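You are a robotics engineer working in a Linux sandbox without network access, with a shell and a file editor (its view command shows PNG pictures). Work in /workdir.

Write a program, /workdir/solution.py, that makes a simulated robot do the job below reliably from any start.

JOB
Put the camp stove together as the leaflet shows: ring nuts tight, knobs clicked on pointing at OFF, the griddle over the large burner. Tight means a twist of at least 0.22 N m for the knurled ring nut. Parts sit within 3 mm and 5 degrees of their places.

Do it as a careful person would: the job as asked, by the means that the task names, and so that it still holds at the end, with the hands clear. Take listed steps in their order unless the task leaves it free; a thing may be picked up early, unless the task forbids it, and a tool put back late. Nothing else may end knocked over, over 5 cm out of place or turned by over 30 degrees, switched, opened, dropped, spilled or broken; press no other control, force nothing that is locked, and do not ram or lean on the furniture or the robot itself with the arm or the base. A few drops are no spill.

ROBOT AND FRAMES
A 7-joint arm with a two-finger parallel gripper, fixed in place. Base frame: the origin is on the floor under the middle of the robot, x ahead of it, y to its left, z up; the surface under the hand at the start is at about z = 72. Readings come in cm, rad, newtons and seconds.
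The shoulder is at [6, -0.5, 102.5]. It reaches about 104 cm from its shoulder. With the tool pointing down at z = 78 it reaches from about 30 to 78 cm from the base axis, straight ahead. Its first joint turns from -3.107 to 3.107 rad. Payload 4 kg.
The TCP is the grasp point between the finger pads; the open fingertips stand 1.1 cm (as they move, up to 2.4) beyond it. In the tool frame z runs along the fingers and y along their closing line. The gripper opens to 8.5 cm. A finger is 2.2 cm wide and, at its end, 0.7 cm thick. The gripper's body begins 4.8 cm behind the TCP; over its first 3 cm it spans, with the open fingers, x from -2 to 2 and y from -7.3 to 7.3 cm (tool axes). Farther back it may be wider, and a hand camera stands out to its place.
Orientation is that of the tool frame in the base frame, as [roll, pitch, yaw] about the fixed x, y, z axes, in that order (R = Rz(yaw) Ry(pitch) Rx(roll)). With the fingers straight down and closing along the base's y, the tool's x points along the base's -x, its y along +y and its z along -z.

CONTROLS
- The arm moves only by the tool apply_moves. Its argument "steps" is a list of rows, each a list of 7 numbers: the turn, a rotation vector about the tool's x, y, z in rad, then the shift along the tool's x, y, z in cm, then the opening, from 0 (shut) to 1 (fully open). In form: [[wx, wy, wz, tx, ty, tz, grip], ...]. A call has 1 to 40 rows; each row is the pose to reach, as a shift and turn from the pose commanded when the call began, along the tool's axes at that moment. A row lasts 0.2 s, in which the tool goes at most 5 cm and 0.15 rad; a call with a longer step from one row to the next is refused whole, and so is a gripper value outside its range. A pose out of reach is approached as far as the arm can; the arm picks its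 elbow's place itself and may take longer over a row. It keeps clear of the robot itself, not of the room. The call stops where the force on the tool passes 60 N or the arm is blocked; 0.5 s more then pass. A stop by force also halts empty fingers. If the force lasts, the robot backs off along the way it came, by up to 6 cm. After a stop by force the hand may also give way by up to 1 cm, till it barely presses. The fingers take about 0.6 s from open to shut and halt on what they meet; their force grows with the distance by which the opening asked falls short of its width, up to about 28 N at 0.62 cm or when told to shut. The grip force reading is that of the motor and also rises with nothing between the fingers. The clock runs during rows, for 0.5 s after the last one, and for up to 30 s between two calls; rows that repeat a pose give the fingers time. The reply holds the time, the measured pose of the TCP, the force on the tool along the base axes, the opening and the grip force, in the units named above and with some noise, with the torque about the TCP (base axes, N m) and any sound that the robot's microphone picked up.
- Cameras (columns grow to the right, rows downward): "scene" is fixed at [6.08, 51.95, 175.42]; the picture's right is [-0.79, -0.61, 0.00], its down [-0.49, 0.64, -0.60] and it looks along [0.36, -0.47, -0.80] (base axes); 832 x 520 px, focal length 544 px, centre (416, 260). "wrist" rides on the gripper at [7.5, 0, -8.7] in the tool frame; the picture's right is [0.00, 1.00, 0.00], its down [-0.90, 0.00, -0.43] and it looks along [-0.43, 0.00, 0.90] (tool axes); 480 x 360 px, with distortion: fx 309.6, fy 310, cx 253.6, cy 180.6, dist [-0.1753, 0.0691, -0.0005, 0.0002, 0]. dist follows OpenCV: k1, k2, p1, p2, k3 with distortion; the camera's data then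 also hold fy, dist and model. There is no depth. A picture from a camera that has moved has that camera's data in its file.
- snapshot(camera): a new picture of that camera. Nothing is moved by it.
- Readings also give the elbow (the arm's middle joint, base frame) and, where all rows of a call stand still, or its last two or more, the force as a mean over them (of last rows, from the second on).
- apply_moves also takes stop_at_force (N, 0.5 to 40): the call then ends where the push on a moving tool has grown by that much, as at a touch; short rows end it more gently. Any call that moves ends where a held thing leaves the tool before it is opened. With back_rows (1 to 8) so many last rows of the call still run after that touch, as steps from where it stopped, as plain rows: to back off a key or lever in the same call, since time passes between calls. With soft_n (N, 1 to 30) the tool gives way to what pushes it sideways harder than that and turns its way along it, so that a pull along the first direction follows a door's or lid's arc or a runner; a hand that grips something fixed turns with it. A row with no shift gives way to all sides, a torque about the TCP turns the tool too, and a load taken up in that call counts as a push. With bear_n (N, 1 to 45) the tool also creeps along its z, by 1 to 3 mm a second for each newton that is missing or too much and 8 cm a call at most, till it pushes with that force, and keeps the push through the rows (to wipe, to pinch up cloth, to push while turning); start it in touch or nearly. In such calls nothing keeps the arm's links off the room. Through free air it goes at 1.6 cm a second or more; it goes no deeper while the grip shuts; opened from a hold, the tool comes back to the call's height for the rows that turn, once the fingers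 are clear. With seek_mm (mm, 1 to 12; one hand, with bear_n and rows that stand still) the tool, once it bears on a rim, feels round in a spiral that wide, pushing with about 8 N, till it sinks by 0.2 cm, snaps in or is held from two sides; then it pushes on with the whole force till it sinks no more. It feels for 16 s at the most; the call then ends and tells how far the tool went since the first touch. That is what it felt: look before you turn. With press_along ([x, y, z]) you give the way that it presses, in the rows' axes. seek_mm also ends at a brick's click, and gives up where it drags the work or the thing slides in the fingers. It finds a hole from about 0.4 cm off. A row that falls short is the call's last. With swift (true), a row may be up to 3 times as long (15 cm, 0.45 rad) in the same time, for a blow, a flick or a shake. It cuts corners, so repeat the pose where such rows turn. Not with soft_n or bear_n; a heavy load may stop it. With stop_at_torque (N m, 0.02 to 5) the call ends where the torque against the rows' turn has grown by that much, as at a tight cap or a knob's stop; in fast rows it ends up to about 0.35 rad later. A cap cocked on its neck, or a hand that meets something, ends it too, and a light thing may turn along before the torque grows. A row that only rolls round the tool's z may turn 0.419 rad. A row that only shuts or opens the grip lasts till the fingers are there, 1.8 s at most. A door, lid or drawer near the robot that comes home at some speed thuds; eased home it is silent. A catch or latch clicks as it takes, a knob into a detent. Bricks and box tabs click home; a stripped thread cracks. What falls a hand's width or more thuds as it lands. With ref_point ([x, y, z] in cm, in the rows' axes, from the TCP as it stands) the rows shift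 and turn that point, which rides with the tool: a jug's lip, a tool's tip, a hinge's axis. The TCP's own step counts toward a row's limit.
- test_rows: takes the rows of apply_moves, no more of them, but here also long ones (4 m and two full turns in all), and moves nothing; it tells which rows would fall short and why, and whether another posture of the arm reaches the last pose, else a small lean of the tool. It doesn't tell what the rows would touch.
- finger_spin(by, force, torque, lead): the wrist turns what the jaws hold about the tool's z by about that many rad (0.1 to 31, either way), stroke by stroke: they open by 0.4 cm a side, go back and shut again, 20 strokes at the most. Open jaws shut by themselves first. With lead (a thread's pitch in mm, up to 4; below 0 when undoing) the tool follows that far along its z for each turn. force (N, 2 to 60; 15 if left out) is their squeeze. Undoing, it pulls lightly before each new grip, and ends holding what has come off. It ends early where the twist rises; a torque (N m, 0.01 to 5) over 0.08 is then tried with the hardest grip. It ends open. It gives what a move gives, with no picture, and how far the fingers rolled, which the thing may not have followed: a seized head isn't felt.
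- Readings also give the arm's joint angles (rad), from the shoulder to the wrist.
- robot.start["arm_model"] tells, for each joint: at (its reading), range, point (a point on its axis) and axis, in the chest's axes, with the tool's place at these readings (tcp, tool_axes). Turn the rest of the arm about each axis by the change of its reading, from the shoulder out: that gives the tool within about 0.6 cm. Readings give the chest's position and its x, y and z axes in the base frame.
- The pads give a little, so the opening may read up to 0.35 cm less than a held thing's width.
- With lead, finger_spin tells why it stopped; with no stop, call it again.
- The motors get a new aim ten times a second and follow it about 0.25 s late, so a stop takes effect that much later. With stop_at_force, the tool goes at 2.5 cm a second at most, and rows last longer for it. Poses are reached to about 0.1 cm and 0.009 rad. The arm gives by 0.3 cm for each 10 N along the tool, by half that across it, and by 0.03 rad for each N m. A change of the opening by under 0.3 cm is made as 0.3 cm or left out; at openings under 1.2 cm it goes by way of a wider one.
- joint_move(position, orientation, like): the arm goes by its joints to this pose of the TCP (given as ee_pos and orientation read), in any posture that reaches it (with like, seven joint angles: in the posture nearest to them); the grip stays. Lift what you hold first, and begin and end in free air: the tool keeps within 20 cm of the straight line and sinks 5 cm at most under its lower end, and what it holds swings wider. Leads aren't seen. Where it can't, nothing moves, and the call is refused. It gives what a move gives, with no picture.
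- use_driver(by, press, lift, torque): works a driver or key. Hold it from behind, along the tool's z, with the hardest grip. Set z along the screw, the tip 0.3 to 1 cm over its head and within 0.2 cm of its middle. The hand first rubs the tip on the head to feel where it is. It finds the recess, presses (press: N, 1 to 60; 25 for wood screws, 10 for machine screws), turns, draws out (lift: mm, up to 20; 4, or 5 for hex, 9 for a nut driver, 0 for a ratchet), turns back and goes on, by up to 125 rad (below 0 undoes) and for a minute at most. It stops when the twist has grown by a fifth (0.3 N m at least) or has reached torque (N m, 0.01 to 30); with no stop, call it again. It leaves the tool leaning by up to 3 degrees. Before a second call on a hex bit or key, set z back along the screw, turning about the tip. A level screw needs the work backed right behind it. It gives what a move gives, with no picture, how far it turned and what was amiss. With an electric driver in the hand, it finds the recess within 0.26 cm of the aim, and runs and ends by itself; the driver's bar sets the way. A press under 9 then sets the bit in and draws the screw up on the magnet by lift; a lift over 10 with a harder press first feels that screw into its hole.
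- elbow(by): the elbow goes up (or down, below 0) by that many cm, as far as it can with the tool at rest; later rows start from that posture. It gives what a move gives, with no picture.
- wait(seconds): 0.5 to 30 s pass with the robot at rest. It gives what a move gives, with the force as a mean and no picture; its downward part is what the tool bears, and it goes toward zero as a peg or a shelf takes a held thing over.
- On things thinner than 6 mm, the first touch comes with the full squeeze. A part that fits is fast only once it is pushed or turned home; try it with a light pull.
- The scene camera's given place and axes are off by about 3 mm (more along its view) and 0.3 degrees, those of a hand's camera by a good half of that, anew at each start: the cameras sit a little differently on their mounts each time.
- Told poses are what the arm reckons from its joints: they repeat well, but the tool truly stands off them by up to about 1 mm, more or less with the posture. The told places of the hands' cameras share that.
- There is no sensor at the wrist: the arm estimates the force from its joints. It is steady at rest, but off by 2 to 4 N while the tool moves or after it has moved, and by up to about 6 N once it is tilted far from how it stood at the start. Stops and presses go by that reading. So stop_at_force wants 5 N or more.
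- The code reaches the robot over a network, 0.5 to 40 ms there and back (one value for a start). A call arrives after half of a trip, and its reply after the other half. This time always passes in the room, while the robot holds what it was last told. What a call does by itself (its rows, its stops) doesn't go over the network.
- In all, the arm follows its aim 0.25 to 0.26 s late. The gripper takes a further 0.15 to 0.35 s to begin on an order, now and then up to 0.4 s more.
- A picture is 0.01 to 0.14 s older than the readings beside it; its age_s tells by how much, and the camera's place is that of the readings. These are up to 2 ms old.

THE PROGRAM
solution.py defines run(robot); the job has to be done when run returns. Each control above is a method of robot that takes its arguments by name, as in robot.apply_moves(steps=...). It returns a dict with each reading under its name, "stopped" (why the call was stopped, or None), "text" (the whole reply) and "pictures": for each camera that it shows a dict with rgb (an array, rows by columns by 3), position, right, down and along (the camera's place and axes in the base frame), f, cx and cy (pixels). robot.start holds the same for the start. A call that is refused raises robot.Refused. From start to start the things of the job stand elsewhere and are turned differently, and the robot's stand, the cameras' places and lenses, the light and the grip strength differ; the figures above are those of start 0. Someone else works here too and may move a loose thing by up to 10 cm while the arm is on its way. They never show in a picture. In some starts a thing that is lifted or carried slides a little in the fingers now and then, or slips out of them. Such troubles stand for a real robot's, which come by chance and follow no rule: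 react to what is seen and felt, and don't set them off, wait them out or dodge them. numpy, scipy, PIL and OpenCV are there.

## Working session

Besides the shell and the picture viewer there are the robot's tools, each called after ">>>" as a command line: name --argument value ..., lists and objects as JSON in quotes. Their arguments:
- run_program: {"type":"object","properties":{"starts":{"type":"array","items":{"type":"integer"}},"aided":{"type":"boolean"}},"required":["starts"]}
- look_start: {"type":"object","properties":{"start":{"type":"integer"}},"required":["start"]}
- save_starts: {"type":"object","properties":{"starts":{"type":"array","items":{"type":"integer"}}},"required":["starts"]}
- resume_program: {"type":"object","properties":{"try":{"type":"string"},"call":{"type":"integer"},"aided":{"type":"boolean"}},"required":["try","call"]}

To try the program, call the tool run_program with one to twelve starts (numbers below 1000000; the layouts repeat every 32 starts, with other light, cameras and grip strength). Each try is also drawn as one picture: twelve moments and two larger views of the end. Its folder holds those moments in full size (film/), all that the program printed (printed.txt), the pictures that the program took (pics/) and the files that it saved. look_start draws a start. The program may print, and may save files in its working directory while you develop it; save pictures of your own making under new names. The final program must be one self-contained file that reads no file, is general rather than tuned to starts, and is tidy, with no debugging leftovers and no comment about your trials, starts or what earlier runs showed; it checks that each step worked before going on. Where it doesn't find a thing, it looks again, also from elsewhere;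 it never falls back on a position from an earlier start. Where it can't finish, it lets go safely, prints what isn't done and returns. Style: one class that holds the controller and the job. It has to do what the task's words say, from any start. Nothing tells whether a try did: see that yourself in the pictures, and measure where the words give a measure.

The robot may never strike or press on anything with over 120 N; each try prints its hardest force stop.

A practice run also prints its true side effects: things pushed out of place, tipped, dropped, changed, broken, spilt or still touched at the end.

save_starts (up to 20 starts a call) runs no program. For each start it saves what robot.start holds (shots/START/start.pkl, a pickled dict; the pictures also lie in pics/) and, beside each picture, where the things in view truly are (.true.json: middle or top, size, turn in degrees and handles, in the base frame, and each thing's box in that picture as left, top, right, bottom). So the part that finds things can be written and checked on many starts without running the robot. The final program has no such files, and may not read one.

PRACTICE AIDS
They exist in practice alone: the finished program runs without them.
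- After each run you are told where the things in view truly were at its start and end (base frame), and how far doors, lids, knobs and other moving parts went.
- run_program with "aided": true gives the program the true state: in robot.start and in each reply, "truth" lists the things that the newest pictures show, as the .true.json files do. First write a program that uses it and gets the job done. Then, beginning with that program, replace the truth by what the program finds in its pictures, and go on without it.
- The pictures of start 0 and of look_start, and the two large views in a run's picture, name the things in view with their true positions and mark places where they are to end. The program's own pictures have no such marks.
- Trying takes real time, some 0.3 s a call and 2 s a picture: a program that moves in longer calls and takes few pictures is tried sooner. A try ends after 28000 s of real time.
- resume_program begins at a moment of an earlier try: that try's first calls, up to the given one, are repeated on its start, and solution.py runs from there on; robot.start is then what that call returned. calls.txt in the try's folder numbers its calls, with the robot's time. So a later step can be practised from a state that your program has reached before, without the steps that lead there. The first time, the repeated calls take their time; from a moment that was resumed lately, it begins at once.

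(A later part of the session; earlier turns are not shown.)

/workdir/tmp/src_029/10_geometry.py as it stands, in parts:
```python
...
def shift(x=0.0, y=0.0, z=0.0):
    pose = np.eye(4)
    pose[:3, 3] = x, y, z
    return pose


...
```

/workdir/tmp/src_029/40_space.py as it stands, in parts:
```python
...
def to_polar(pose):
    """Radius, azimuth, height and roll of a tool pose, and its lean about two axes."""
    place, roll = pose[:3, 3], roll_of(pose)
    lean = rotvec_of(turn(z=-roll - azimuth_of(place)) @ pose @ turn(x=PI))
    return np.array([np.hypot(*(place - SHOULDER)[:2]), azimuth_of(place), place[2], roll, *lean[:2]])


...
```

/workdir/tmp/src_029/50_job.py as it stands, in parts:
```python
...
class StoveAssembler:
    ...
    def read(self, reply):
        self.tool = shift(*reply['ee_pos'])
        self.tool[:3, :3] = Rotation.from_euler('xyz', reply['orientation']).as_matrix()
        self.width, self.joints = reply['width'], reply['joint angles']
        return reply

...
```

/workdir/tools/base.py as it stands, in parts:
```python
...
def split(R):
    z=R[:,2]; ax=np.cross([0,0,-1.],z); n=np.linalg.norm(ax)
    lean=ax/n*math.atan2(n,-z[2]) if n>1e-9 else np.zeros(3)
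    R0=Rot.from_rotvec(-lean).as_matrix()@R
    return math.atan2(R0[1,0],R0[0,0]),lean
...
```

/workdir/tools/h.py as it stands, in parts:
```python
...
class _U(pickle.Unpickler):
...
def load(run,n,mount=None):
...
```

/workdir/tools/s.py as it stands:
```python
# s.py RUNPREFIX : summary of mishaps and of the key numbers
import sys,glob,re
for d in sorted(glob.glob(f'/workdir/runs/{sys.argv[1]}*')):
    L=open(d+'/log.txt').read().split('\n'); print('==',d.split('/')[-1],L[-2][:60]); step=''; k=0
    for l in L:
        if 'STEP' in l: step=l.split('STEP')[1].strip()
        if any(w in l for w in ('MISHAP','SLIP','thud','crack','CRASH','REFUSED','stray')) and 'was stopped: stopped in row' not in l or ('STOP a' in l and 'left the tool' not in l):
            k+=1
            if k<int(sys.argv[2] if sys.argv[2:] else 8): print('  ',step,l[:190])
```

```bash
cd /workdir && cat src/35_fixtures.py src/32_strays.py; O=0 python3 tools/v.py 3 1 029_start156:6,10,14,22,24,26
```

```text
GREENNESS = np.float32([-2, 1, 1])


def make_mosaic(views, z=TABLE_Z + 3, cell=0.5):
    """The logarithm of the colours round the robot as seen from above, the steepest view counting most."""
    grid = level_grid((36.0, 0.0), 100.0, cell, z)
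    total, weights = 0.0, 0.0
    for view in views:
        pixels, rays = project(view, grid), view.pose[:3, 3] - grid
        weight = (sample(view.clear, pixels) > 0.99) * (rays[..., 2] / np.linalg.norm(rays, axis=2)) ** 8
        total, weights = total + np.log(sample(view.rgb, pixels) + 8) * weight[..., None], weights + weight
    colour = np.float32(total / (weights[..., None] + 1e-12))
    green, known = colour @ GREENNESS, weights > 0
    return SimpleNamespace(grid=grid, cell=cell, colour=colour, known=known, green=green - np.median(green[known]))


def greener(mosaic, colour):
    """How much greener than a colour each place of a mosaic is."""
    return (mosaic.colour - np.log(colour + 8)) @ GREENNESS


def box_distance(points, pose, half):
    """Signed distance of points from a box about a pose; with two half sizes, as seen from above."""
    beyond = np.abs(carry(inverse(pose), points)[..., :len(half)]) - half
    return np.linalg.norm(np.maximum(beyond, 0), axis=-1) + np.minimum(beyond.max(-1), 0)


def find_patch(mosaic, channel, half):
    """The pose on the table, good to half a turn, of the rectangle that stands out most in a channel."""
    offsets = level_grid((0, 0), math.ceil(np.hypot(*half) + 4), mosaic.cell, 0.0)
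    best = -np.inf, None
    for yaw in np.arange(0, PI, PI / 24):
        distance = box_distance(offsets, turn(z=yaw), half)
        patch, around = distance < 0, (distance > 0.5) & (distance < 4)
        kernel = np.float32(patch / patch.sum() - 0.6 * around / around.sum())
        score = cv2.filter2D(np.float32(channel * mosaic.known), -1, kernel, borderType=cv2.BORDER_CONSTANT)
        if score.max() > best[0]:
            best = score.max(), standing(*mosaic.grid.reshape(-1, 3)[score.argmax(), :2], TABLE_Z, yaw)
    return best[1]


def find_table(mosaic, stove):
    """The table's convex outline, from the colour that surrounds the stove, and that colour."""
    distance = box_distance(mosaic.grid, stove, (15, 10))
    around = mosaic.known & (distance > 3) & (distance < 14)
    light = mosaic.colour.mean(2)
    around &= light > np.median(light[around])
    offset = mosaic.colour - np.median(mosaic.colour[around], axis=0)
    alike = mosaic.known & (np.ptp(offset, axis=2) < 0.08) & (np.abs(offset[..., 1]) < 0.35)
    labels, _ = ndimage.label(ndimage.binary_opening(alike, iterations=3))
    touching = np.bincount(labels[around], minlength=labels.max() + 1) > 40
    touching[0] = False
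    hull = cv2.convexHull(np.float32(mosaic.grid[touching[labels], :2]))
    return hull, np.exp(np.median(mosaic.colour[around], axis=0)) - 8


def inside(hull, points):
    """How far points lie inside a convex outline."""
    corner = hull[:, 0].astype(float)
    side = np.roll(corner, -1, axis=0) - corner
    inward = side[:, ::-1] * (-1, 1) / np.linalg.norm(side, axis=1, keepdims=True)
    return (points[..., :2] @ inward.T - (corner * inward).sum(1)).min(-1)


def lock_on(views, outline, guesses, slack, slack_yaw):
    """Fits a big standing thing that lies within the slack of one of the guessed poses."""
    coarse = (0, slack[0], 0.7), (1, slack[1], 0.5), (5, slack_yaw, 0.035)
    fine = (0, 0.6, 0.3), (1, 0.4, 0.2), (5, 0.03, 0.015)
    results = []
    for guess in guesses:
        poses = ranked(views, outline[::max(1, len(outline) // 110)], poses_around(guess, *coarse), 2.0)
        for pose in distinct(poses, 1.2, 4):
            pose = ranked(views, outline, poses_around(pose, *fine))[0]
            results.append(fit(views, outline, pose, (1, 1, 0, 0, 0, 0.1)))
    return max(results, key=lambda found: found.match * math.sqrt(found.seen))


def both_ways(pose, before=None):
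    """A pose and its half turn; if the thing's pose before is known, only the one that points that way."""
    return [way for way in (pose, pose @ turn(z=PI)) if before is None or way[:3, 0] @ before[:3, 0] > 0]


def facing_views(views, pose, count=3):
    """The views that have the pose nearest to their middle."""
    def off_centre(view):
        ray = pose[:3, 3] - view.pose[:3, 3]
        return -(ray @ view.pose[:3, 2]) / np.linalg.norm(ray)
    return sorted(views, key=off_centre)[:count]


def colour_share(views, masks, points, poses):
    """For each pose, the share of the visible points that lies on the masks; small if few are visible."""
    points = points @ poses[:, :3, :3].transpose(0, 2, 1) + poses[:, None, :3, 3]
    totals = sum(sample(np.dstack([mask * view.clear, view.clear]), project(view, points)).mean(1)
                 for view, mask in zip(views, masks))
    return totals[:, 0] / np.maximum(totals[:, 1], 1.7)


def varied(poses, count, distance, angle):
    """The first few of the poses that differ from each other in their place or their axis."""
    chosen = []
    while len(poses) and len(chosen) < count:
        chosen.append(poses[0])
        change = np.linalg.norm(poses[:, :3, 2:] - poses[0, :3, 2:], axis=1)
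        poses = poses[(change > (angle, distance)).any(1)]
    return np.array(chosen).reshape(-1, 4, 4)


def likely_poses(views, masks, kind, place):
    """Poses of a part's middle that suit the masks and the edges, from a narrowing random search."""
    rng, small = np.random.default_rng(0), kind.radius < 3
    body, face = placed(inverse(kind.middle), kind.body), carry(inverse(kind.middle), kind.face[::len(kind.face) // 8])
    shell = body[::3, :4] * (1, 1, 1, 0)

    def support(poses, blur):
        share = colour_share(views, [cv2.dilate(mask, np.ones((2 * blur - 1,) * 2)) for mask in masks], face, poses)
        return share * (small or tilt_of(poses) < 0.7) * (lowest(poses, shell) > TABLE_Z - 0.6)

    pool = []
    for _ in range(12):
        places = rng.normal(place[:2], 7.0 if small else 3.5, (25000, 2))
        poses = nudges(np.c_[places, np.zeros(25000), rng.normal(0, 1.3 if small else 0.25, (25000, 3)) * (1, 1, 0)])
        poses[:, 2, 3] = TABLE_Z + 12 * rng.random(25000) ** 2 - lowest(poses, shell)
        pool.append(poses[support(poses, 5) > rng.uniform(0.4, 0.9, 25000)])
    poses = np.concatenate(pool)[:25000]
    for blur, spread in ((4, 0.0), (3, 0.45), (2, 0.3), (2, 0.2), (1, 0.12)):
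        if len(poses):
            if spread:
                steps = rng.normal(0, spread, (len(poses) * 40, 6)) * (1, 1, 1, *[1.2 / kind.radius] * 2, 0)
                poses = np.concatenate([poses, np.repeat(poses, 40, axis=0) @ nudges(steps)])
            score = agreement(views, body[::len(body) // 50], poses, blur) * support(poses, blur) ** 2
            poses = varied(poses[np.argsort(-score)[:np.sum(score > 0)]], 250, 0.8, 0.45)
    return poses


def fit_tumbled(views, kind, pose):
    """Fits a part near a pose, whichever way its axis points."""
    found = fit(views, placed(inverse(kind.middle), kind.body), pose @ kind.middle, (0.4, 0.4, 0.4, 0.15, 0.15, 0))
    found.pose = found.pose @ inverse(kind.middle)
    return found


def fit_resting(views, kind, rest, place):
    """Fits a part that lies in a resting posture with its middle over a place on the floor."""
    outline, headed = placed(rest, kind.body), abs(rest[2, 2]) < 0.99
    poses = poses_around(shift(*place), (0, 0.9, 0.3), (1, 0.9, 0.3), (5, PI * headed, PI / 12))
    found = fit(views, outline, ranked(views, outline[::2], poses, 2)[0], (0.5, 0.5, 0, 0, 0, 0.2 * headed))
    found.pose, found.match = found.pose @ rest, found.match + 0.04
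    return found


def hunt(views, kind, place, table_colour, others):
    """Finds a fallen part near a place, in any posture and at any height; others are known to be there too."""
    masks = [np.float32(has_colour((view.rgb + 1) / table_colour / (1, 1, 1.08), kind.colour)) for view in views]
    rivals = [other for other in others if other.kind.family != 'shield' and other.kind.colour == kind.colour]
    unexplained = [SimpleNamespace(**{**vars(view), 'clear': np.ones_like(view.clear)}) for view in views]
    for view, other in itertools.product(unexplained, rivals):
        blank_out(view, carry(other.pose, other.kind.body[:, :3]))
    poses = likely_poses(views, [mask * (0.7 + 0.3 * view.clear) for mask, view in zip(masks, unexplained)], kind, place)
    fits = []
    for spot in distinct(poses, 1.3 * kind.radius, 3):
        here = [pose for pose in poses if apart(pose, spot) < kind.radius][:6]
        here += [spot @ turn(x=PI) @ shift(z=z) for z in (-0.35, 0.0, 0.35) if kind.radius < 3]
        fits += [fit_tumbled(views, kind, pose @ inverse(kind.middle)) for pose in here]
        floor = DECK_Z if spot[2, 3] > DECK_Z - 1 else TABLE_Z
        fits += [fit_resting(views, kind, rest, (*spot[:2, 3], floor)) for rest in kind.rests]
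    masks = [cv2.dilate(mask, np.ones((3, 3))) for mask in masks]
    for found in fits:
        gaps = [np.linalg.norm((found.pose @ kind.middle - other.pose @ other.kind.middle)[:3, 3]) for other in rivals]
        sunk = carry(found.pose, kind.body[:, :3])[:, 2].min() < TABLE_Z - 0.3
        found.match *= colour_share(views, masks, kind.face, found.pose[None])[0] * (min(gaps, default=9) > 1 and not sunk)
    return max(fits, key=lambda found: found.match, default=None)
```

View /workdir/tmp/a.png

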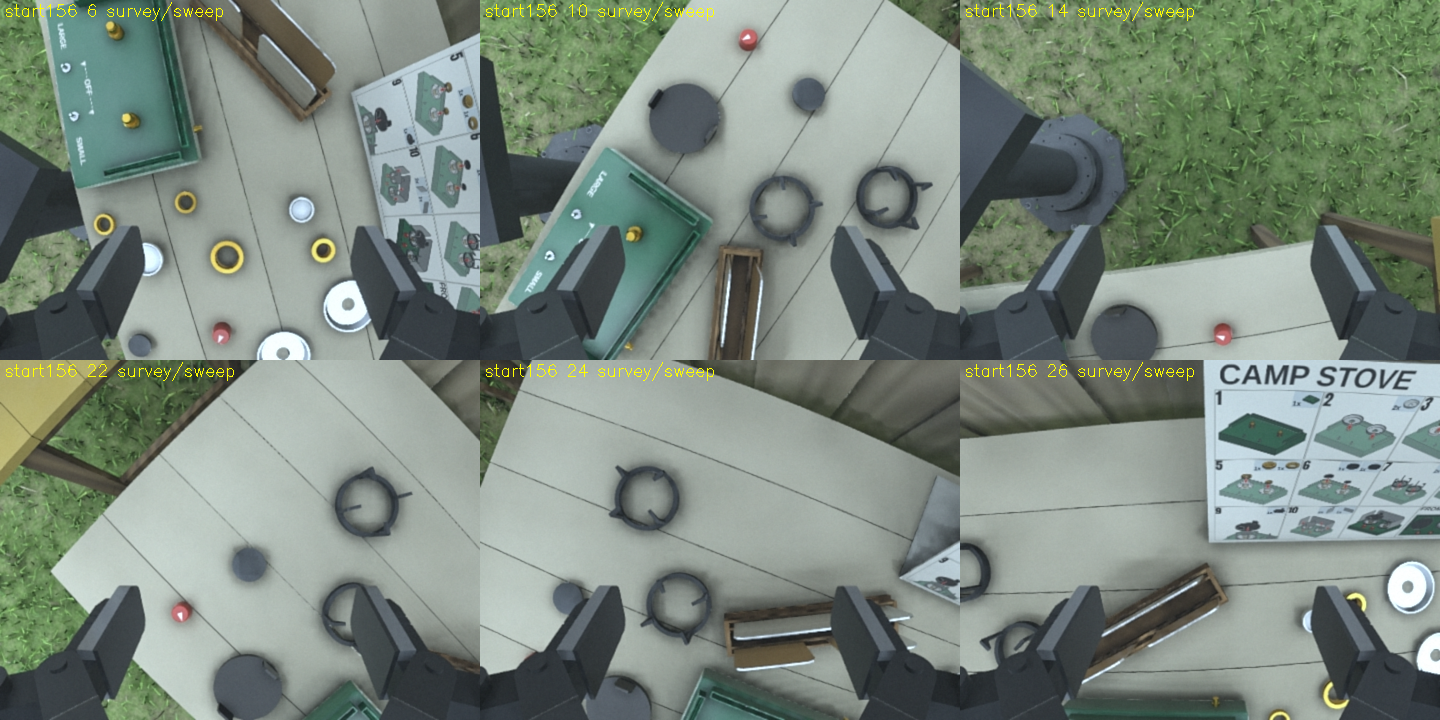

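```bash
cd /workdir && cat > tools/t26.py <<'E'
exec(open('/workdir/tools/h.py').read())
seen=set()
for d in sorted(glob.glob('/workdir/runs/0[12]*')):
    run=d.split('/')[-1]; s=run.split('start')[1]
    try:
        m=pickle.load(open(d+'/meta.pkl','rb')); st=_U(_io.BytesIO(m['step0'][1])).load()
    except Exception as e: continue
    if s in seen or st.get('table_colour') is None: continue
    seen.add(s); c=st['table_colour']; print(run,c.round(),'r/b %.2f g/b %.2f'%(c[0]/c[2],c[1]/c[2]))
E
python3 tools/t26.py; cat tools/t21.py; grep -n "CONTRASTS" -A3 src/20_outlines.py
```

```text
025_start12 [171. 165. 142.] r/b 1.21 g/b 1.16
025_start13 [151. 142. 125.] r/b 1.21 g/b 1.14
025_start15 [168. 151. 122.] r/b 1.38 g/b 1.24
025_start2 [207. 170. 135.] r/b 1.53 g/b 1.26
026_start1 [169. 167. 146.] r/b 1.16 g/b 1.14
026_start10 [144. 132. 106.] r/b 1.35 g/b 1.24
026_start11 [170. 156. 128.] r/b 1.33 g/b 1.22
026_start14 [146. 136. 115.] r/b 1.28 g/b 1.18
026_start16 [162. 153. 132.] r/b 1.22 g/b 1.15
026_start3 [172. 166. 145.] r/b 1.19 g/b 1.14
026_start5 [161. 152. 133.] r/b 1.21 g/b 1.14
026_start6 [152. 137. 108.] r/b 1.40 g/b 1.27
026_start7 [155. 141. 117.] r/b 1.32 g/b 1.20
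026_start9 [148. 142. 121.] r/b 1.22 g/b 1.17
027_start17 [147. 140. 122.] r/b 1.20 g/b 1.14
027_start18 [160. 158. 143.] r/b 1.12 g/b 1.11
027_start20 [146. 143. 127.] r/b 1.14 g/b 1.12
027_start8 [164. 162. 142.] r/b 1.16 g/b 1.14
029_start147 [191. 172. 144.] r/b 1.32 g/b 1.19
029_start148 [144. 139. 121.] r/b 1.20 g/b 1.15
029_start149 [184. 172. 147.] r/b 1.25 g/b 1.17
029_start150 [143. 137. 119.] r/b 1.20 g/b 1.15
029_start151 [144. 135. 114.] r/b 1.26 g/b 1.19
029_start152 [148. 136. 112.] r/b 1.32 g/b 1.21
029_start153 [151. 145. 125.] r/b 1.21 g/b 1.16
029_start154 [195. 186. 165.] r/b 1.19 g/b 1.13
029_start155 [182. 171. 149.] r/b 1.23 g/b 1.15
029_start156 [143. 152. 145.] r/b 0.99 g/b 1.05
__name__='x'; exec(open('/workdir/tools/t20.py').read())
_fit=fit; FS=[]
def fit(*a,**k):
    f=_fit(*a,**k); FS.append(f); return f
for run,s,ns in surveys():
    M=metas(run); V=[load(run,n) for n in ns]
    old=load(run,min(n for n in M if M[n]['state'] and n>45)).job
    j=StoveAssembler(Fake()); j.find_stove(V[:8]); e=inverse(old.stove)@j.stove
    j.table,j.table_colour=find_table(make_mosaic(V),j.stove); FS.clear(); j.find_rack(V); T=true_rack(s); r=inverse(T)@j.rack
    sc=[(f.match*f.seen**.5,f.pose[:3,0]@T[:3,0]>0) for f in FS]
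    n=[n for n in M if 'dist' not in json.load(open(M[n]['file'][:-3]+'json'))][0] if 0 else min(n for n in M if n>ns[-1]); pic=load(run,n).pic
    j.robot.snapshot=lambda camera:dict(pictures=dict(scene=pic)); j.find_leaflet(V); l=inverse(old.leaflet)@j.leaflet
    print(run,'stove',e[:2,3],'rack',r[:2,3],round(math.degrees(yaw_of(r)),1),'right %.2f wrong %.2f'%tuple(max(a for a,b in sc if b==w) for w in (1,0)),'leaflet',l[:2,3],round(math.degrees(yaw_of(l))))
133:CONTRASTS = {'brass': (1, 0, -1), 'red': (1, -1, 0), 'silver': (-1, 0, 1), 'dark': (-0.5, -0.5, 0)}
134-ROUND_KINDS = [BOWL, NUT, *CUPS, *RINGS, *TOPS, SUPPORT, KNOB, GRIDDLE]
135-
136-DECK_Z = TABLE_Z + 5.0
```

```bash
cd /workdir && python3 tools/s.py 029 14 | cut -c1-260; tail -60 runs/029_start148/log.txt | cut -c1-300 | head -40
```

```text
== 029_start147 [ 494 1212.8] END fitted 18 cpu 122
   1 drip bowl [  66  133.5] MISHAP in pick : the fingers did not close on the drip bowl | ['m0.38 s0.79 [-0.07  0.04  0.  ] [0. 0. 0.]', 'm0.42 s0.80 [ 0.01 -0.03  0.  ] [0. 0. 0.]']
   1 drip bowl [  76  148.8]   stray hunt drip bowl m0.75 t0 [88.07 13.61 72.7 ] 
   1 drip bowl [  84  171.1]   stray hunt drip bowl m0.84 t0 [88.07 13.65 72.7 ] 
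   1 drip bowl [  91  188.0] MISHAP in pick : the fingers did not close on the drip bowl | ['m0.40 s0.81 [-0.03  0.02  0.  ] [0. 0. 0.]', 'm0.44 s0.80 [0.01 0.06 0.  ] [0. 0. 0.]']
   1 drip bowl [ 101  203.4]   stray hunt drip bowl m0.72 t0 [88.05 13.6  72.7 ] 
   1 drip bowl [ 109  225.7]   stray hunt drip bowl m0.81 t0 [88.06 13.57 72.7 ] 
   11 pan support [ 316  888.3] SLIP pan support tool [82.15, 37.04, 82.56] since grip 1.6 moved [0.01 0.11 2.11]
   11 pan support [ 325  901.5]   stray hunt pan support m0.51 t1 [84.29 34.39 72.8 ] 
   11 pan support [ 333  924.7]   stray hunt pan support m0.61 t0 [84.3  34.33 72.87] 
== 029_start148 [ 518 1247.2] END fitted 17 cpu 126
   0 drip bowl [  56  116.5] MISHAP in put_on/lower/check_hold : the drip bowl has slipped out | []
   0 drip bowl [  65  133.9]   stray hunt drip bowl m0.69 t24 [36.88 -6.88 79.22] 
   0 drip bowl [  73  158.5]   stray hunt drip bowl m0.78 t25 [36.89 -6.87 79.23] 
   0 drip bowl [  95  207.5]   stray hunt drip bowl m0.85 t0 [ 56.3  -13.62  72.7 ] 
   0 drip bowl [ 103  236.1]   stray hunt drip bowl m0.88 t0 [ 56.32 -13.64  72.7 ] 
   9 small burner top [ 293  866.7] SLIP small burner top tool [39.01, -41.51, 78.86] since grip 3.9 moved [5.25 7.85 4.05]
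   9 small burner top [ 302  883.7]   stray hunt small burner top m0.62 t0 [ 38.27 -45.24  72.65] 
   9 small burner top [ 310  911.2]   stray hunt small burner top m0.64 t2 [ 38.26 -45.2   72.64] 
   17 long wind shield [ 503 1235.4] MISHAP in put_on/sits_at/measure_shield/look_at : the arm fell short of a pose | []
   17 long wind shield [ 506 1238.6] STOP apply_moves stopped in row 3: the arm was blocked (arm near the robot's body); the commanded pose is now the measured one w 5.81 F [0.0, 0.5, -0.5]
   17 long wind shield [ 507 1239.4] STOP apply_moves stopped in row 2: the arm was blocked (arm near the robot's body); the commanded pose is now the measured one w 5.81 F [0.4, 0.4, -0.3]
   17 long wind shield [ 508 1240.2] STOP apply_moves stopped in row 2: the arm was blocked (arm near the robot's body); the commanded pose is now the measured one w 5.81 F [0.4, 0.0, -0.7]
   17 long wind shield [ 509 1240.9] STOP apply_moves stopped in row 1: the arm was blocked (arm near the robot's body); the commanded pose is now the measured one w 5.81 F [0.3, 0.2, -0.7]
== 029_start149 [ 451 1129.9] END fitted 18 cpu 134
   5 small burner cup [ 162  644.8] SLIP small burner cup tool [53.68, -7.38, 86.72] since grip 6.0 moved [ 1.4  33.98 10.97]
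   5 small burner cup [ 162  644.8] HEARD thud put_on
   5 small burner cup [ 171  661.0]   stray hunt small burner cup m0.81 t1 [55.99 -8.95 73.12] 
   5 small burner cup [ 179  689.5]   stray hunt small burner cup m0.80 t0 [55.98 -8.95 73.25] 
== 029_start150 [ 418 1045.3] END fitted 18 cpu 77
== 029_start151 [ 414 1041.8] END fitted 18 cpu 76
== 029_start152 [ 415 1053.5] END fitted 18 cpu 73
== 029_start153 [ 479 1188.3] END fitted 18 cpu 111
    [   1    1.9] REFUSED joint_move it found no way there; nothing moved
   0 drip bowl [  51  101.8] MISHAP in put_on : the drip bowl cannot be put on as it is held | []
   0 drip bowl [  65  129.0]   stray hunt drip bowl m0.87 t0 [70.46 32.08 72.7 ] 
   0 drip bowl [  73  158.4]   stray hunt drip bowl m0.78 t0 [70.47 32.11 72.7 ] 
   5 small burner cup [ 190  699.8] SLIP small burner cup tool [48.6, 9.21, 77.67] since grip 1.9 moved [-0.02  0.03  1.9 ]
   5 small burner cup [ 191  700.4] SLIP None tool [48.59, 9.2, 78.12] since grip 2.5 moved [-0.03  0.02  2.35]
   5 small burner cup [ 201  718.8]   stray hunt small burner cup m0.76 t1 [49.15  9.71 73.14] 
   5 small burner cup [ 209  745.1]   stray hunt small burner cup m0.83 t0 [49.13  9.7  73.25] 
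== 029_start154 [ 445 1091.2] END fitted 18 cpu 91
   1 drip bowl [  70  134.6] MISHAP in put_on : the drip bowl cannot be put on as it is held | []
   1 drip bowl [  84  161.2]   stray hunt drip bowl m0.73 t0 [77.37 10.12 72.7 ] 
   1 drip bowl [  92  189.8]   stray hunt drip bowl m0.76 t0 [77.35 10.14 72.7 ] 
== 029_start155 [ 424 1115.6] END fitted 11 cpu 152
   2 ring nut [  85  170.1] MISHAP in pick/confirm : the ring nut is not where it was | ['m0.08 s1.00 [0.05 0.   0.  ] [0. 0. 0.]', 'm0.08 s1.00 [0.03 0.05 0.  ] [0. 0. 0.]']
   8 large burner top [ 235  727.7] SLIP large burner top tool [45.84, 12.91, 85.56] since grip 7.7 moved [ 17.32 -14.12  10.96]
   8 large burner top [ 244  743.9]   stray hunt large burner top m0.56 t1 [45.79 12.98 81.99] 
   8 large burner top [ 252  766.9]   stray hunt large burner top m0.67 t2 [45.79 12.97 82.01] 
   10 pan support [ 280  816.0] SLIP pan support tool [52.46, 14.19, 93.15] since grip 6.7 moved [-18.32   8.42  12.86]
   10 pan support [ 289  832.7]   stray hunt pan support m0.35 t0 [45.71 12.83 77.78] 
   10 pan support [ 297  856.4]   stray hunt pan support m0.33 t6 [45.75 12.77 77.42] 
   10 pan support [ 307  879.2] SLIP pan support tool [48.67, 10.07, 93.46] since grip 6.7 moved [-16.58 -13.98  13.05]
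   10 pan support [ 316  895.6]   stray hunt pan support m0.36 t8 [46.12 13.23 78.48] 
   10 pan support [ 324  920.9]   stray hunt pan support m0.59 t10 [46.33 13.11 78.68] 
   10 pan support [ 346  969.6]   stray hunt pan support m0.60 t0 [57.68 30.98 72.79] 
   10 pan support [ 354  996.4]   stray hunt pan support m0.64 t0 [57.7  30.96 72.78] 
   11 pan support [ 421 1107.6]   stray hunt pan support m0.13 t37 [ 86.61 -30.64  79.51] 
== 029_start156 [  92  190.6] END fitted 0 cpu 72
   0 drip bowl [  89  181.9]   stray hunt drip bowl m0.15 t39 [ 13.35 -36.91  74.37] 
[ 477 1184.3]   shield r33 az25 roll1.57 lean[0. 0.] m0.77 s0.76 [ 0.01 -0.17 -0.  ] [-0.9 -0.   0.1] [-0.09  0.4  -0.  ] [0.  0.  0.1] 
[ 477 1184.3]   seat True m0.77 s0.76 [ 0.01 -0.17 -0.  ] [-0.9 -0.   0.1] 
[ 477 1184.3] STEP 17 long wind shield
[ 481 1194.7]   shield r57 az-7 roll-2.09 lean[-0.  0.] m0.46 s0.86 [ 0.02 -0.32  0.02] [-1.1  0.   0.2] [0.32 0.07 0.02] [0.  0.  0.2] 
[ 481 1194.7]   plan r61 az-1 roll-1.10 lean[-0. -0.] room 5.00 cpu 0.1
[ 483 1197.4]   confirm m0.51 s0.82 [-0.03  0.12 -0.01] [ 0.   0.  -0.1] 
[ 483 1197.4]   plan r61 az-1 roll-1.11 lean[-0.  0.] room 5.00 cpu 0.1
[ 485 1199.4]   confirm m0.51 s0.80 [-0.01  0.01 -0.01] [ 0.  0. -0.] 
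[ 489 1206.3]   picked w 0.23 [0.51, 0.51] vs plan [0. 0. 0.] [0. 0. 0.] free [0. 0. 0.] [0. 0. 0.]
[ 491 1214.2]   hold    w 0.23 
[ 491 1214.2]   follow r24 az-7 roll-1.51 lean[-0. -0.] m0.42 s0.65 [ 0.01 -0.13 -0.  ] [0. 0. 0.]
[ 493 1215.6]   hold    w 0.23 
[ 495 1219.0]   press 12.0 gap 0.62 xy [0.03 0.31] stopped [-0.5, 0.7, 0.4]
[ 498 1230.8] OUT OF REACH put_on/sits_at/measure_shield/look_at [24.03, -0.25, 103.11] [1.827, 0.56, 2.651, 2.204, -0.363, 1.442, 3.06]
[ 499 1231.7] OUT OF REACH put_on/sits_at/measure_shield/look_at [24.02, -0.25, 103.1] [1.827, 0.559, 2.649, 2.204, -0.363, 1.442, 3.058]
[ 500 1232.7] OUT OF REACH put_on/sits_at/measure_shield/look_at [24.02, -0.25, 103.1] [1.827, 0.56, 2.649, 2.204, -0.363, 1.442, 3.058]
[ 501 1233.5] OUT OF REACH put_on/sits_at/measure_shield/look_at [24.02, -0.25, 103.1] [1.827, 0.559, 2.649, 2.204, -0.363, 1.442, 3.058]
[ 502 1234.4] OUT OF REACH put_on/sits_at/measure_shield/look_at [24.02, -0.24, 103.1] [1.827, 0.56, 2.649, 2.204, -0.363, 1.442, 3.058]
[ 503 1235.4] OUT OF REACH put_on/sits_at/measure_shield/look_at [24.02, -0.25, 103.1] [1.827, 0.559, 2.649, 2.204, -0.363, 1.442, 3.058]
[ 503 1235.4] MISHAP in put_on/sits_at/measure_shield/look_at : the arm fell short of a pose | []
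[ 503 1235.4]    last None F [-0.1, 0.4, 0.7] T [-0.05, -0.12, -0.14] w 4.41 miss [-0.4   0.1   0.46] [ 0.3 -1.6 12.1] q [1.827, 0.559, 2.649, 2.204, -0.363, 1.442, 3.058]
[ 505 1237.6] OUT OF REACH recover [23.84, -0.34, 105.03] [1.836, 0.565, 2.683, 2.15, -0.347, 1.506, 3.056]
[ 506 1238.6] STOP apply_moves stopped in row 3: the arm was blocked (arm near the robot's body); the commanded pose is now the measured one w 5.81 F [0.0, 0.5, -0.5]
[ 506 1238.6] MISHAP in recover : a move was stopped: stopped in row 3: the arm was blocked (arm near the robot's body); the commanded pose is now the measured one | []
[ 506 1238.6]    last stopped in row 3: the arm was blocked (arm near the robot's body); the commanded pose is now the measured one F [0.0, 0.5, -0.5] T [-0.01, -0.18, -0.24] w 5.81 miss [ 0.01 -0.03  1.51] [0.  0.1 0. ] q [1.838, 0.565, 2.691, 2.135, -0.342, 1.524, 3.054]
[ 507 1239.4] STOP apply_moves stopped in row 2: the arm was blocked (arm near the robot's body); the commanded pose is now the measured one w 5.81 F [0.4, 0.4, -0.3]
[ 507 1239.4] MISHAP in recover : a move was stopped: stopped in row 2: the arm was blocked (arm near the robot's body); the commanded pose is now the measured one | []
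[ 507 1239.4]    last stopped in row 2: the arm was blocked (arm near the robot's body); the commanded pose is now the measured one F [0.4, 0.4, -0.3] T [-0.07, 0.0, -0.19] w 5.81 miss [ 0.02 -0.01  3.94] [-0.  -0.1 -0. ] q [1.838, 0.565, 2.691, 2.133, -0.342, 1.525, 3.054]
[ 508 1240.2] STOP apply_moves stopped in row 2: the arm was blocked (arm near the robot's body); the commanded pose is now the measured one w 5.81 F [0.4, 0.0, -0.7]
[ 508 1240.2] MISHAP in recover : a move was stopped: stopped in row 2: the arm was blocked (arm near the robot's body); the commanded pose is now the measured one | []
[ 508 1240.2]    last stopped in row 2: the arm was blocked (arm near the robot's body); the commanded pose is now the measured one F [0.4, 0.0, -0.7] T [-0.03, -0.07, -0.21] w 5.81 miss [0.01 0.01 3.95] [-0. -0. -0.] q [1.838, 0.565, 2.691, 2.131, -0.342, 1.527, 3.054]
[ 509 1240.9] STOP apply_moves stopped in row 1: the arm was blocked (arm near the robot's body); the commanded pose is now the measured one w 5.81 F [0.3, 0.2, -0.7]
[ 509 1240.9] MISHAP in recover : a move was stopped: stopped in row 1: the arm was blocked (arm near the robot's body); the commanded pose is now the measured one | []
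[ 509 1240.9]    last stopped in row 1: the arm was blocked (arm near the robot's body); the commanded pose is now the measured one F [0.3, 0.2, -0.7] T [0.0, -0.08, -0.19] w 5.81 miss [ 0.01 -0.01  3.99] [-0. -0. -0.] q [1.838, 0.565, 2.693, 2.131, -0.342, 1.527, 3.054]
[ 510 1241.6] STOP apply_moves stopped in row 1: the arm was blocked (arm near the robot's body); the commanded pose is now the measured one w 5.81 F [0.1, 0.8, -0.8]
[ 510 1241.6] MISHAP in recover : a move was stopped: stopped in row 1: the arm was blocked (arm near the robot's body); the commanded pose is now the measured one | []
[ 510 1241.6]    last stopped in row 1: the arm was blocked (arm near the robot's body); the commanded pose is now the measured one F [0.1, 0.8, -0.8] T [-0.07, -0.1, -0.2] w 5.81 miss [ 0. -0.  4.] [-0. -0. -0.] q [1.84, 0.565, 2.693, 2.131, -0.342, 1.527, 3.054]
[ 511 1242.3] STOP apply_moves stopped in row 1: the arm was blocked (arm near the robot's body); the commanded pose is now the measured one w 5.81 F [0.6, 0.5, -1.2]
[ 511 1242.3] MISHAP in recover : a move was stopped: stopped in row 1: the arm was blocked (arm near the robot's body); the commanded pose is now the measured one | []
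[ 511 1242.3]    last stopped in row 1: the arm was blocked (arm near the robot's body); the commanded pose is now the measured one F [0.6, 0.5, -1.2] T [-0.12, 0.01, -0.19] w 5.81 miss [0.01 0.01 4.  ] [-0. -0. -0.] q [1.84, 0.565, 2.693, 2.131, -0.342, 1.527, 3.054]
```

```bash
cd /workdir && cat > tools/q.py <<'E'
# q.py RUN a b : the calls with joints
exec(open('/workdir/tools/h.py').read())
C=pickle.load(open(f'/workdir/runs/{sys.argv[1]}/meta.pkl','rb'))['calls']
for c in C:
    if int(sys.argv[2])<=c[0]<=int(sys.argv[3]):
        p=shift(*c[3]); p[:3,:3]=Rotation.from_euler('xyz',c[4]).as_matrix(); v=to_polar(p)
        print(c[0],c[1][:6],c[2][-34:],f'r{v[0]:.1f} az{v[1]:.2f} z{v[2]:.1f} roll{v[3]:.2f} lean',v[4:].round(2),'q',np.array(c[5]),(c[7] or '')[:30])
E
python3 tools/q.py 029_start148 470 508; cat src/40_space.py
```

```text
470 apply_ put_on/lower/press_down r33.2 az0.32 z87.5 roll-0.39 lean [ 0. -0.] q [ 0.65  0.32  0.42  2.14 -0.2   0.71 -0.17] 
471 apply_ put_on r33.2 az0.32 z87.5 roll-0.39 lean [-0.  0.] q [ 0.65  0.32  0.42  2.14 -0.2   0.72 -0.17] 
472 apply_ put_on r33.2 az0.32 z93.2 roll-0.39 lean [-0. -0.] q [ 0.69  0.21  0.44  2.05 -0.11  0.9  -0.26] 
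473 apply_ put_on r33.2 az0.32 z93.5 roll-0.39 lean [-0. -0.] q [ 0.69  0.2   0.45  2.04 -0.11  0.92 -0.26] 
474 apply_ _on/sits_at/measure_shield/look_at r36.0 az0.38 z97.3 roll0.62 lean [-0.  0.] q [ 0.58  0.2   0.24  1.88 -0.05  1.06  0.68] 
476 apply_ _on/sits_at/measure_shield/look_at r32.9 az0.43 z97.3 roll1.57 lean [0. 0.] q [ 0.49  0.14  0.08  1.97 -0.01  1.04  1.59] 
478 apply_ find_shield/measure_shield/look_at r53.4 az-0.06 z99.1 roll2.42 lean [-0.31 -0.12] q [-0.16  0.53  0.13  1.39 -0.42  1.22  2.79] 
480 apply_ find_shield/measure_shield/look_at r57.3 az-0.11 z99.5 roll-2.09 lean [-0.  0.] q [ 0.37  0.88  1.22  1.08 -0.82  1.64 -1.59] 
482 apply_ pick r61.0 az-0.03 z92.6 roll-1.10 lean [0. 0.] q [ 0.36  0.95  1.    1.03 -0.76  1.49 -0.68] 
484 apply_ pick r61.2 az-0.03 z85.8 roll-1.11 lean [0. 0.] q [ 0.37  1.02  0.95  1.13 -0.79  1.35 -0.64] 
486 apply_ pick r61.1 az-0.02 z85.7 roll-1.11 lean [0. 0.] q [ 0.37  1.02  0.95  1.13 -0.79  1.34 -0.64] 
487 apply_ pick r61.2 az-0.02 z83.6 roll-1.11 lean [0. 0.] q [ 0.37  1.04  0.93  1.16 -0.81  1.3  -0.63] 
488 apply_ pick r61.1 az-0.02 z83.6 roll-1.11 lean [-0.  0.] q [ 0.37  1.04  0.93  1.15 -0.8   1.31 -0.64] 
489 apply_ pick r61.1 az-0.02 z86.7 roll-1.11 lean [0. 0.] q [ 0.37  1.01  0.97  1.12 -0.79  1.37 -0.65] 
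490 apply_ put_on r23.9 az-0.13 z95.5 roll-1.51 lean [-0. -0.] q [ 1.49  0.33  2.    2.25 -0.35  1.06 -0.94] 
492 apply_ put_on/lower r23.8 az-0.13 z90.2 roll-1.51 lean [-0. -0.] q [ 1.2   0.29  1.62  2.37 -0.4   0.83 -0.94] 
494 apply_ put_on/lower r23.8 az-0.13 z90.2 roll-1.51 lean [-0. -0.] q [ 1.2   0.29  1.62  2.37 -0.4   0.83 -0.94] 
495 apply_ put_on/lower/press_down r23.9 az-0.11 z88.2 roll-1.53 lean [0.   0.01] q [ 1.05  0.32  1.47  2.41 -0.48  0.76 -0.87] stopped in row 10: the force o
496 apply_ put_on r23.9 az-0.11 z88.2 roll-1.53 lean [0.   0.01] q [ 1.05  0.32  1.47  2.41 -0.48  0.76 -0.87] 
497 apply_ put_on r23.8 az-0.11 z94.3 roll-1.52 lean [0.01 0.01] q [ 1.49  0.29  1.95  2.29 -0.34  0.99 -0.98] 
498 apply_ _on/sits_at/measure_shield/look_at r18.0 az-0.01 z103.1 roll2.14 lean [-0.11 -0.01] q [ 1.83  0.56  2.65  2.2  -0.36  1.44  3.06] 
499 apply_ _on/sits_at/measure_shield/look_at r18.0 az-0.01 z103.1 roll2.14 lean [-0.11 -0.01] q [ 1.83  0.56  2.65  2.2  -0.36  1.44  3.06] 
500 apply_ _on/sits_at/measure_shield/look_at r18.0 az-0.01 z103.1 roll2.14 lean [-0.11 -0.01] q [ 1.83  0.56  2.65  2.2  -0.36  1.44  3.06] 
501 elbow _on/sits_at/measure_shield/look_at r18.0 az-0.01 z103.1 roll2.14 lean [-0.11 -0.01] q [ 1.83  0.56  2.65  2.2  -0.36  1.44  3.06] 
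502 apply_ _on/sits_at/measure_shield/look_at r18.0 az-0.01 z103.1 roll2.14 lean [-0.11 -0.01] q [ 1.83  0.56  2.65  2.2  -0.36  1.44  3.06] 
503 apply_ _on/sits_at/measure_shield/look_at r18.0 az-0.01 z103.1 roll2.14 lean [-0.11 -0.01] q [ 1.83  0.56  2.65  2.2  -0.36  1.44  3.06] 
504 apply_ recover r18.0 az-0.01 z103.1 roll2.14 lean [-0.11 -0.01] q [ 1.83  0.56  2.65  2.2  -0.36  1.44  3.06] 
505 apply_ recover r17.8 az-0.02 z105.0 roll2.14 lean [-0.11 -0.01] q [ 1.84  0.56  2.68  2.15 -0.35  1.51  3.06] 
506 apply_ recover r17.8 az-0.02 z105.6 roll2.15 lean [-0.11 -0.01] q [ 1.84  0.56  2.69  2.13 -0.34  1.52  3.05] stopped in row 3: the arm was 
507 apply_ recover r17.8 az-0.02 z105.6 roll2.15 lean [-0.11 -0.01] q [ 1.84  0.56  2.69  2.13 -0.34  1.52  3.05] stopped in row 2: the arm was 
508 apply_ recover r17.8 az-0.02 z105.7 roll2.15 lean [-0.11 -0.01] q [ 1.84  0.56  2.69  2.13 -0.34  1.53  3.05] stopped in row 2: the arm was 
# ------------------------------------------------------------------ reach and paths

SHOULDER = np.array([6.0, 0.0, 102.5])
UPPER_ARM, FOREARM, WRIST_TO_TCP = 42.08, 31.43, 30.95
LONGEST_SPAN, MOST_BEND, MOST_ROLL = 72.3, 1.95, 2.45


def tool_pose(yaw, pitch=0.0, lean=0.0):
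    """Fingers down, the camera's side toward yaw; pitch swings the tips to that side, lean across it."""
    return turn(z=yaw) @ turn(y=-pitch) @ turn(x=PI + lean)


def camera_pose(distance, slant, bearing, spin=0.0):
    """The tool pose whose camera looks at the origin, slanted toward a bearing and spun about its gaze."""
    eye = turn(z=bearing) @ turn(y=slant) @ turn(z=spin) @ shift(z=distance)
    return eye @ tool_pose(0.0, CAMERA_SLANT) @ shift(*-CAMERA_IN_HAND)


def azimuth_of(points):
    return np.arctan2(points[..., 1] - SHOULDER[1], points[..., 0] - SHOULDER[0])


def around_arm(radius, azimuth, z):
    return np.array([SHOULDER[0] + radius * math.cos(azimuth), SHOULDER[1] + radius * math.sin(azimuth), z])


def wrist_of(poses):
    """The wrist's place relative to the shoulder."""
    return poses[..., :3, 3] - WRIST_TO_TCP * poses[..., :3, 2] - SHOULDER


def roll_of(poses):
    """The tool's yaw relative to the direction in which the arm reaches out."""
    yaw = np.arctan2(poses[..., 1, 0] + poses[..., 0, 1], poses[..., 0, 0] - poses[..., 1, 1])
    return wrap(yaw - azimuth_of(poses[..., :3, 3]))


def reach_margin(poses):
    """Roughly how many cm the tool poses lie inside the arm's reach."""
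    wrist = wrist_of(poses)
    span, outward = np.linalg.norm(wrist, axis=-1), np.hypot(wrist[..., 0], wrist[..., 1])
    fold = np.clip((FOREARM ** 2 + span ** 2 - UPPER_ARM ** 2) / (2 * FOREARM * span), -1, 1)
    rise = np.arctan2(wrist[..., 2], outward) - np.arccos(fold)
    axis = poses[..., :3, 2]
    ahead = (wrist[..., :2] * axis[..., :2]).sum(-1) / outward
    aside = np.abs(wrist[..., 0] * axis[..., 1] - wrist[..., 1] * axis[..., 0]) / outward
    along = np.cos(rise) * ahead + np.sin(rise) * axis[..., 2]
    inward = np.sin(rise) * ahead - np.cos(rise) * axis[..., 2]
    return np.min([LONGEST_SPAN - span, span - 25.0, outward - 14.0,
                   20 * (MOST_BEND - np.arccos(np.clip(along, -1, 1))),
                   20 * (inward + 0.05 - np.minimum(1.5 * aside, 0.3)),
                   10 * (MOST_ROLL - np.abs(roll_of(poses)))], axis=0)


def within_reach(poses):
    """The poses, drawn in toward the arm where they lie too far out."""
    poses, wrist = np.array(poses), wrist_of(poses)
    outward = np.hypot(wrist[..., 0], wrist[..., 1])
    excess = np.maximum(outward - np.sqrt(np.maximum(LONGEST_SPAN ** 2 - wrist[..., 2] ** 2, 0)), 0)
    poses[..., :2, 3] -= wrist[..., :2] * (excess / outward)[..., None]
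    return poses


def to_polar(pose):
    """Radius, azimuth, height and roll of a tool pose, and its lean about two axes."""
    place, roll = pose[:3, 3], roll_of(pose)
    lean = rotvec_of(turn(z=-roll - azimuth_of(place)) @ pose @ turn(x=PI))
    return np.array([np.hypot(*(place - SHOULDER)[:2]), azimuth_of(place), place[2], roll, *lean[:2]])


def swing(start, end):
    """The path between two polar poses, as a function of shares from 0 to 1."""
    def path(shares):
        return within_reach(np.array([
            standing(*around_arm(radius, azimuth, z), azimuth + roll) @ turn(lean_x, lean_y) @ turn(x=PI)
            for radius, azimuth, z, roll, lean_x, lean_y in start + np.outer(shares, end - start)]))
    return path


def straight(start, end):
    """The straight path between two poses, as a function of shares from 0 to 1."""
    move = inverse(start) @ end
    step = np.r_[move[:3, 3], rotvec_of(move)]
    return lambda shares: np.array([start @ nudge(share * step) for share in shares])


def paced(path, stride):
    """Poses along a path, one for each row of a move, with a gentle start and stop."""
    shares = np.linspace(0, 1, 41)
    poses = path(shares)
    moves = inverse(poses[:-1]) @ poses[1:]
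    rows = np.maximum(np.linalg.norm(moves[:, :3, 3], axis=1) / stride,
                      Rotation.from_matrix(moves[:, :3, :3]).magnitude() / 0.135)
    rows = np.r_[0, np.cumsum(rows + 1e-9)]
    speeds = np.zeros(0)
    while speeds.sum() < rows[-1]:
        count = np.arange(len(speeds) + 1) + 1
        speeds = np.minimum(np.minimum(count, count[::-1]) / 3, 1)
    return path(np.interp(np.cumsum(speeds) / speeds.sum() * rows[-1], rows, shares))


# ------------------------------------------------------------------ clearance
# Obstacles are boxes and tubes; the hand and what it holds are sets of spheres.

def box(pose, half_x, half_y, bottom, top):
    return SimpleNamespace(pose=pose @ shift(z=(bottom + top) / 2), half=(half_x, half_y, (top - bottom) / 2))


def tube(pose, outer, top, inner=None):
    """An upright tube; without an inner radius it is solid."""
    middle = 0.0 if inner is None else (inner + outer) / 2
    return SimpleNamespace(pose=pose @ shift(z=top / 2), middle=middle, half=(outer - middle, top / 2))


def solids_of(kind, pose):
    if kind.family == 'shield':
        return [box(pose, kind.radius, 0.4, 0.0, kind.height)]
    if kind is BOWL:
        return [tube(pose, kind.radius, kind.height, 3.7), tube(pose, 3.8, 0.3)]
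    if kind is SUPPORT:
        prongs = [box(pose @ turn(z=k * PI / 2) @ shift(4.15), 1.05, 0.25, 0.0, kind.height) for k in range(4)]
        return [tube(pose, kind.radius, 1.55, 4.45), *prongs]
    if kind is GRIDDLE:
        ears = [box(pose @ shift(x), 0.3, 1.6, 0.0, kind.height) for x in (-5.2, 5.2)]
        return [tube(pose, kind.radius, 1.1), *ears]
    return [tube(pose, kind.radius, kind.height)]


def deck_solids(stove):
    """The shield channels and the spindles."""
    return [box(stove @ shift(y=8.7), 13.1, 0.7, 0.0, 1.8),
            *(box(stove @ shift(x, 1.9), 0.7, 6.1, 0.0, 1.8) for x in (-14.0, 14.0)),
            *(tube(stove @ shift(*at), 0.7, 1.4) for at in SPINDLES)]


def near(solids, pose):
    """The solids that a hand working at the pose could touch."""
    return [solid for solid in solids if apart(solid.pose, pose) < 30 + max(solid.half)]


def overlap(part, other):
    return apart(part.pose, other.pose) < 0.7 * (part.kind.radius + other.kind.radius)


def hand_spheres(width):
    """Rows of x, y, z and radius in the tool frame."""
    tip, gap = fingertip(width), width / 2
    half = []
    for depth in (0.4, 1.1, 1.9, 2.7, 3.5):
        radius = 0.38 + 0.09 * depth
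        half += [(side * (1.1 - radius), gap + radius, tip - depth, radius) for side in (-1, 0, 1)]
    fold = 0.8 - 0.094 * width
    knuckle = np.array([gap + 2.1, tip - 6.0])
    crank = np.array([2.7 + 3.15 * math.cos(fold), -9.2 + 3.15 * math.sin(fold)])
    for x in (-0.6, 0.6):
        half += [(x, gap + 1.3, tip - 4.6, 1.0), (x, *knuckle, 1.35), (x, 1.6, -6.4, 1.5)]
    half += [(0, *crank, 1.6), (0, *(knuckle + crank) / 2, 1.7), (0, 3.6, -6.4, 1.9),
             (0, 2.4, -8.6, 2.2), (0, 0.6, -11.0, 3.4), (5.7, 2.3, -16.3, 3.8),
             *((x, y, -8.8, 0.55) for x, y in ((-4.85, 0.4), (-4.85, 1.15), (-4.0, 1.15), (-3.1, 1.15))),
             *((-4.3, 0.6, z, 1.2) for z in (-9.7, -11.0, -12.3, -13.6))]
    middle = [(8.3, 0, -10.0, 2.8), (0, 0, -14.0, 4.2), *((0, 0, z, 4.9) for z in (-18, -21.5, -25, -28.5, -32))]
    return np.vstack([half, np.array(half) * (1, -1, 1, 1), middle])


def part_spheres(kind, pose):
    """Points all over a part at a pose, as spheres of no size."""
    if kind.family == 'shield':
        points = np.outer(np.linspace(-kind.radius, kind.radius, 17), (1, 0, 0))
    else:
        inner = [circle(kind.radius * share, 0.0)[::4, :3] for share in (0.1, 0.5)]
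        points = np.vstack([np.unique(kind.body[:, :3], axis=0)[::2], *inner])
    return np.c_[carry(pose, points), np.zeros(len(points))]


def clearance(poses, spheres, solids):
    """For each tool pose, the least distance of the spheres from the solids, up to 5 cm."""
    points = spheres[:, :3] @ np.swapaxes(poses[..., :3, :3], -1, -2) + poses[..., None, :3, 3]
    least = np.full(poses.shape[:-2], 5.0)
    for solid in solids:
        local = np.abs(carry(inverse(solid.pose), points))
        if len(solid.half) == 2:
            local = np.stack([np.abs(np.hypot(local[..., 0], local[..., 1]) - solid.middle), local[..., 2]], -1)
        beyond = local - solid.half
        distance = np.linalg.norm(np.maximum(beyond, 0), axis=-1) + np.minimum(beyond.max(-1), 0)
        least = np.minimum(least, (distance - spheres[:, 3]).min(-1))
    return least


def backed(poses, distances):
    """Each tool pose drawn back along its own axis by each of the distances."""
    return within_reach(poses[..., None, :, :] @ np.array([shift(z=-d) for d in distances]))


def lifted(poses, heights):
    """Each tool pose raised by each of the heights."""
    return within_reach(np.array([shift(z=h) for h in heights]) @ poses[..., None, :, :])


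def lowest(poses, spheres):
    """For each tool pose, the height of the spheres' lowest point."""
    return (poses[..., 2, :3] @ spheres[:, :3].T - spheres[:, 3]).min(-1) + poses[..., 2, 3]


def pose_costs(poses, opening, solids, floor):
    """How awkward it is to reach, and to leave, each tool pose; infinite where it can't be done."""
    margin, hand = reach_margin(poses), hand_spheres(opening)
    costs = np.full(len(poses), np.inf)
    usable = (margin >= 0) & (lowest(poses, hand) > floor)
    if usable.any():
        ways = np.concatenate([backed(poses[usable], (0, 1.5, 3.5, 6, 9)), lifted(poses[usable], (3, 7, 11))], 1)
        room = clearance(ways, hand, solids).min(1)
        costs[usable] = np.where(room > 0.25, 3 * np.maximum(1.6 - room, 0) ** 2, np.inf)
    return costs + 0.05 * np.maximum(3 - margin, 0) ** 2 + 0.05 * roll_of(poses) ** 2
```

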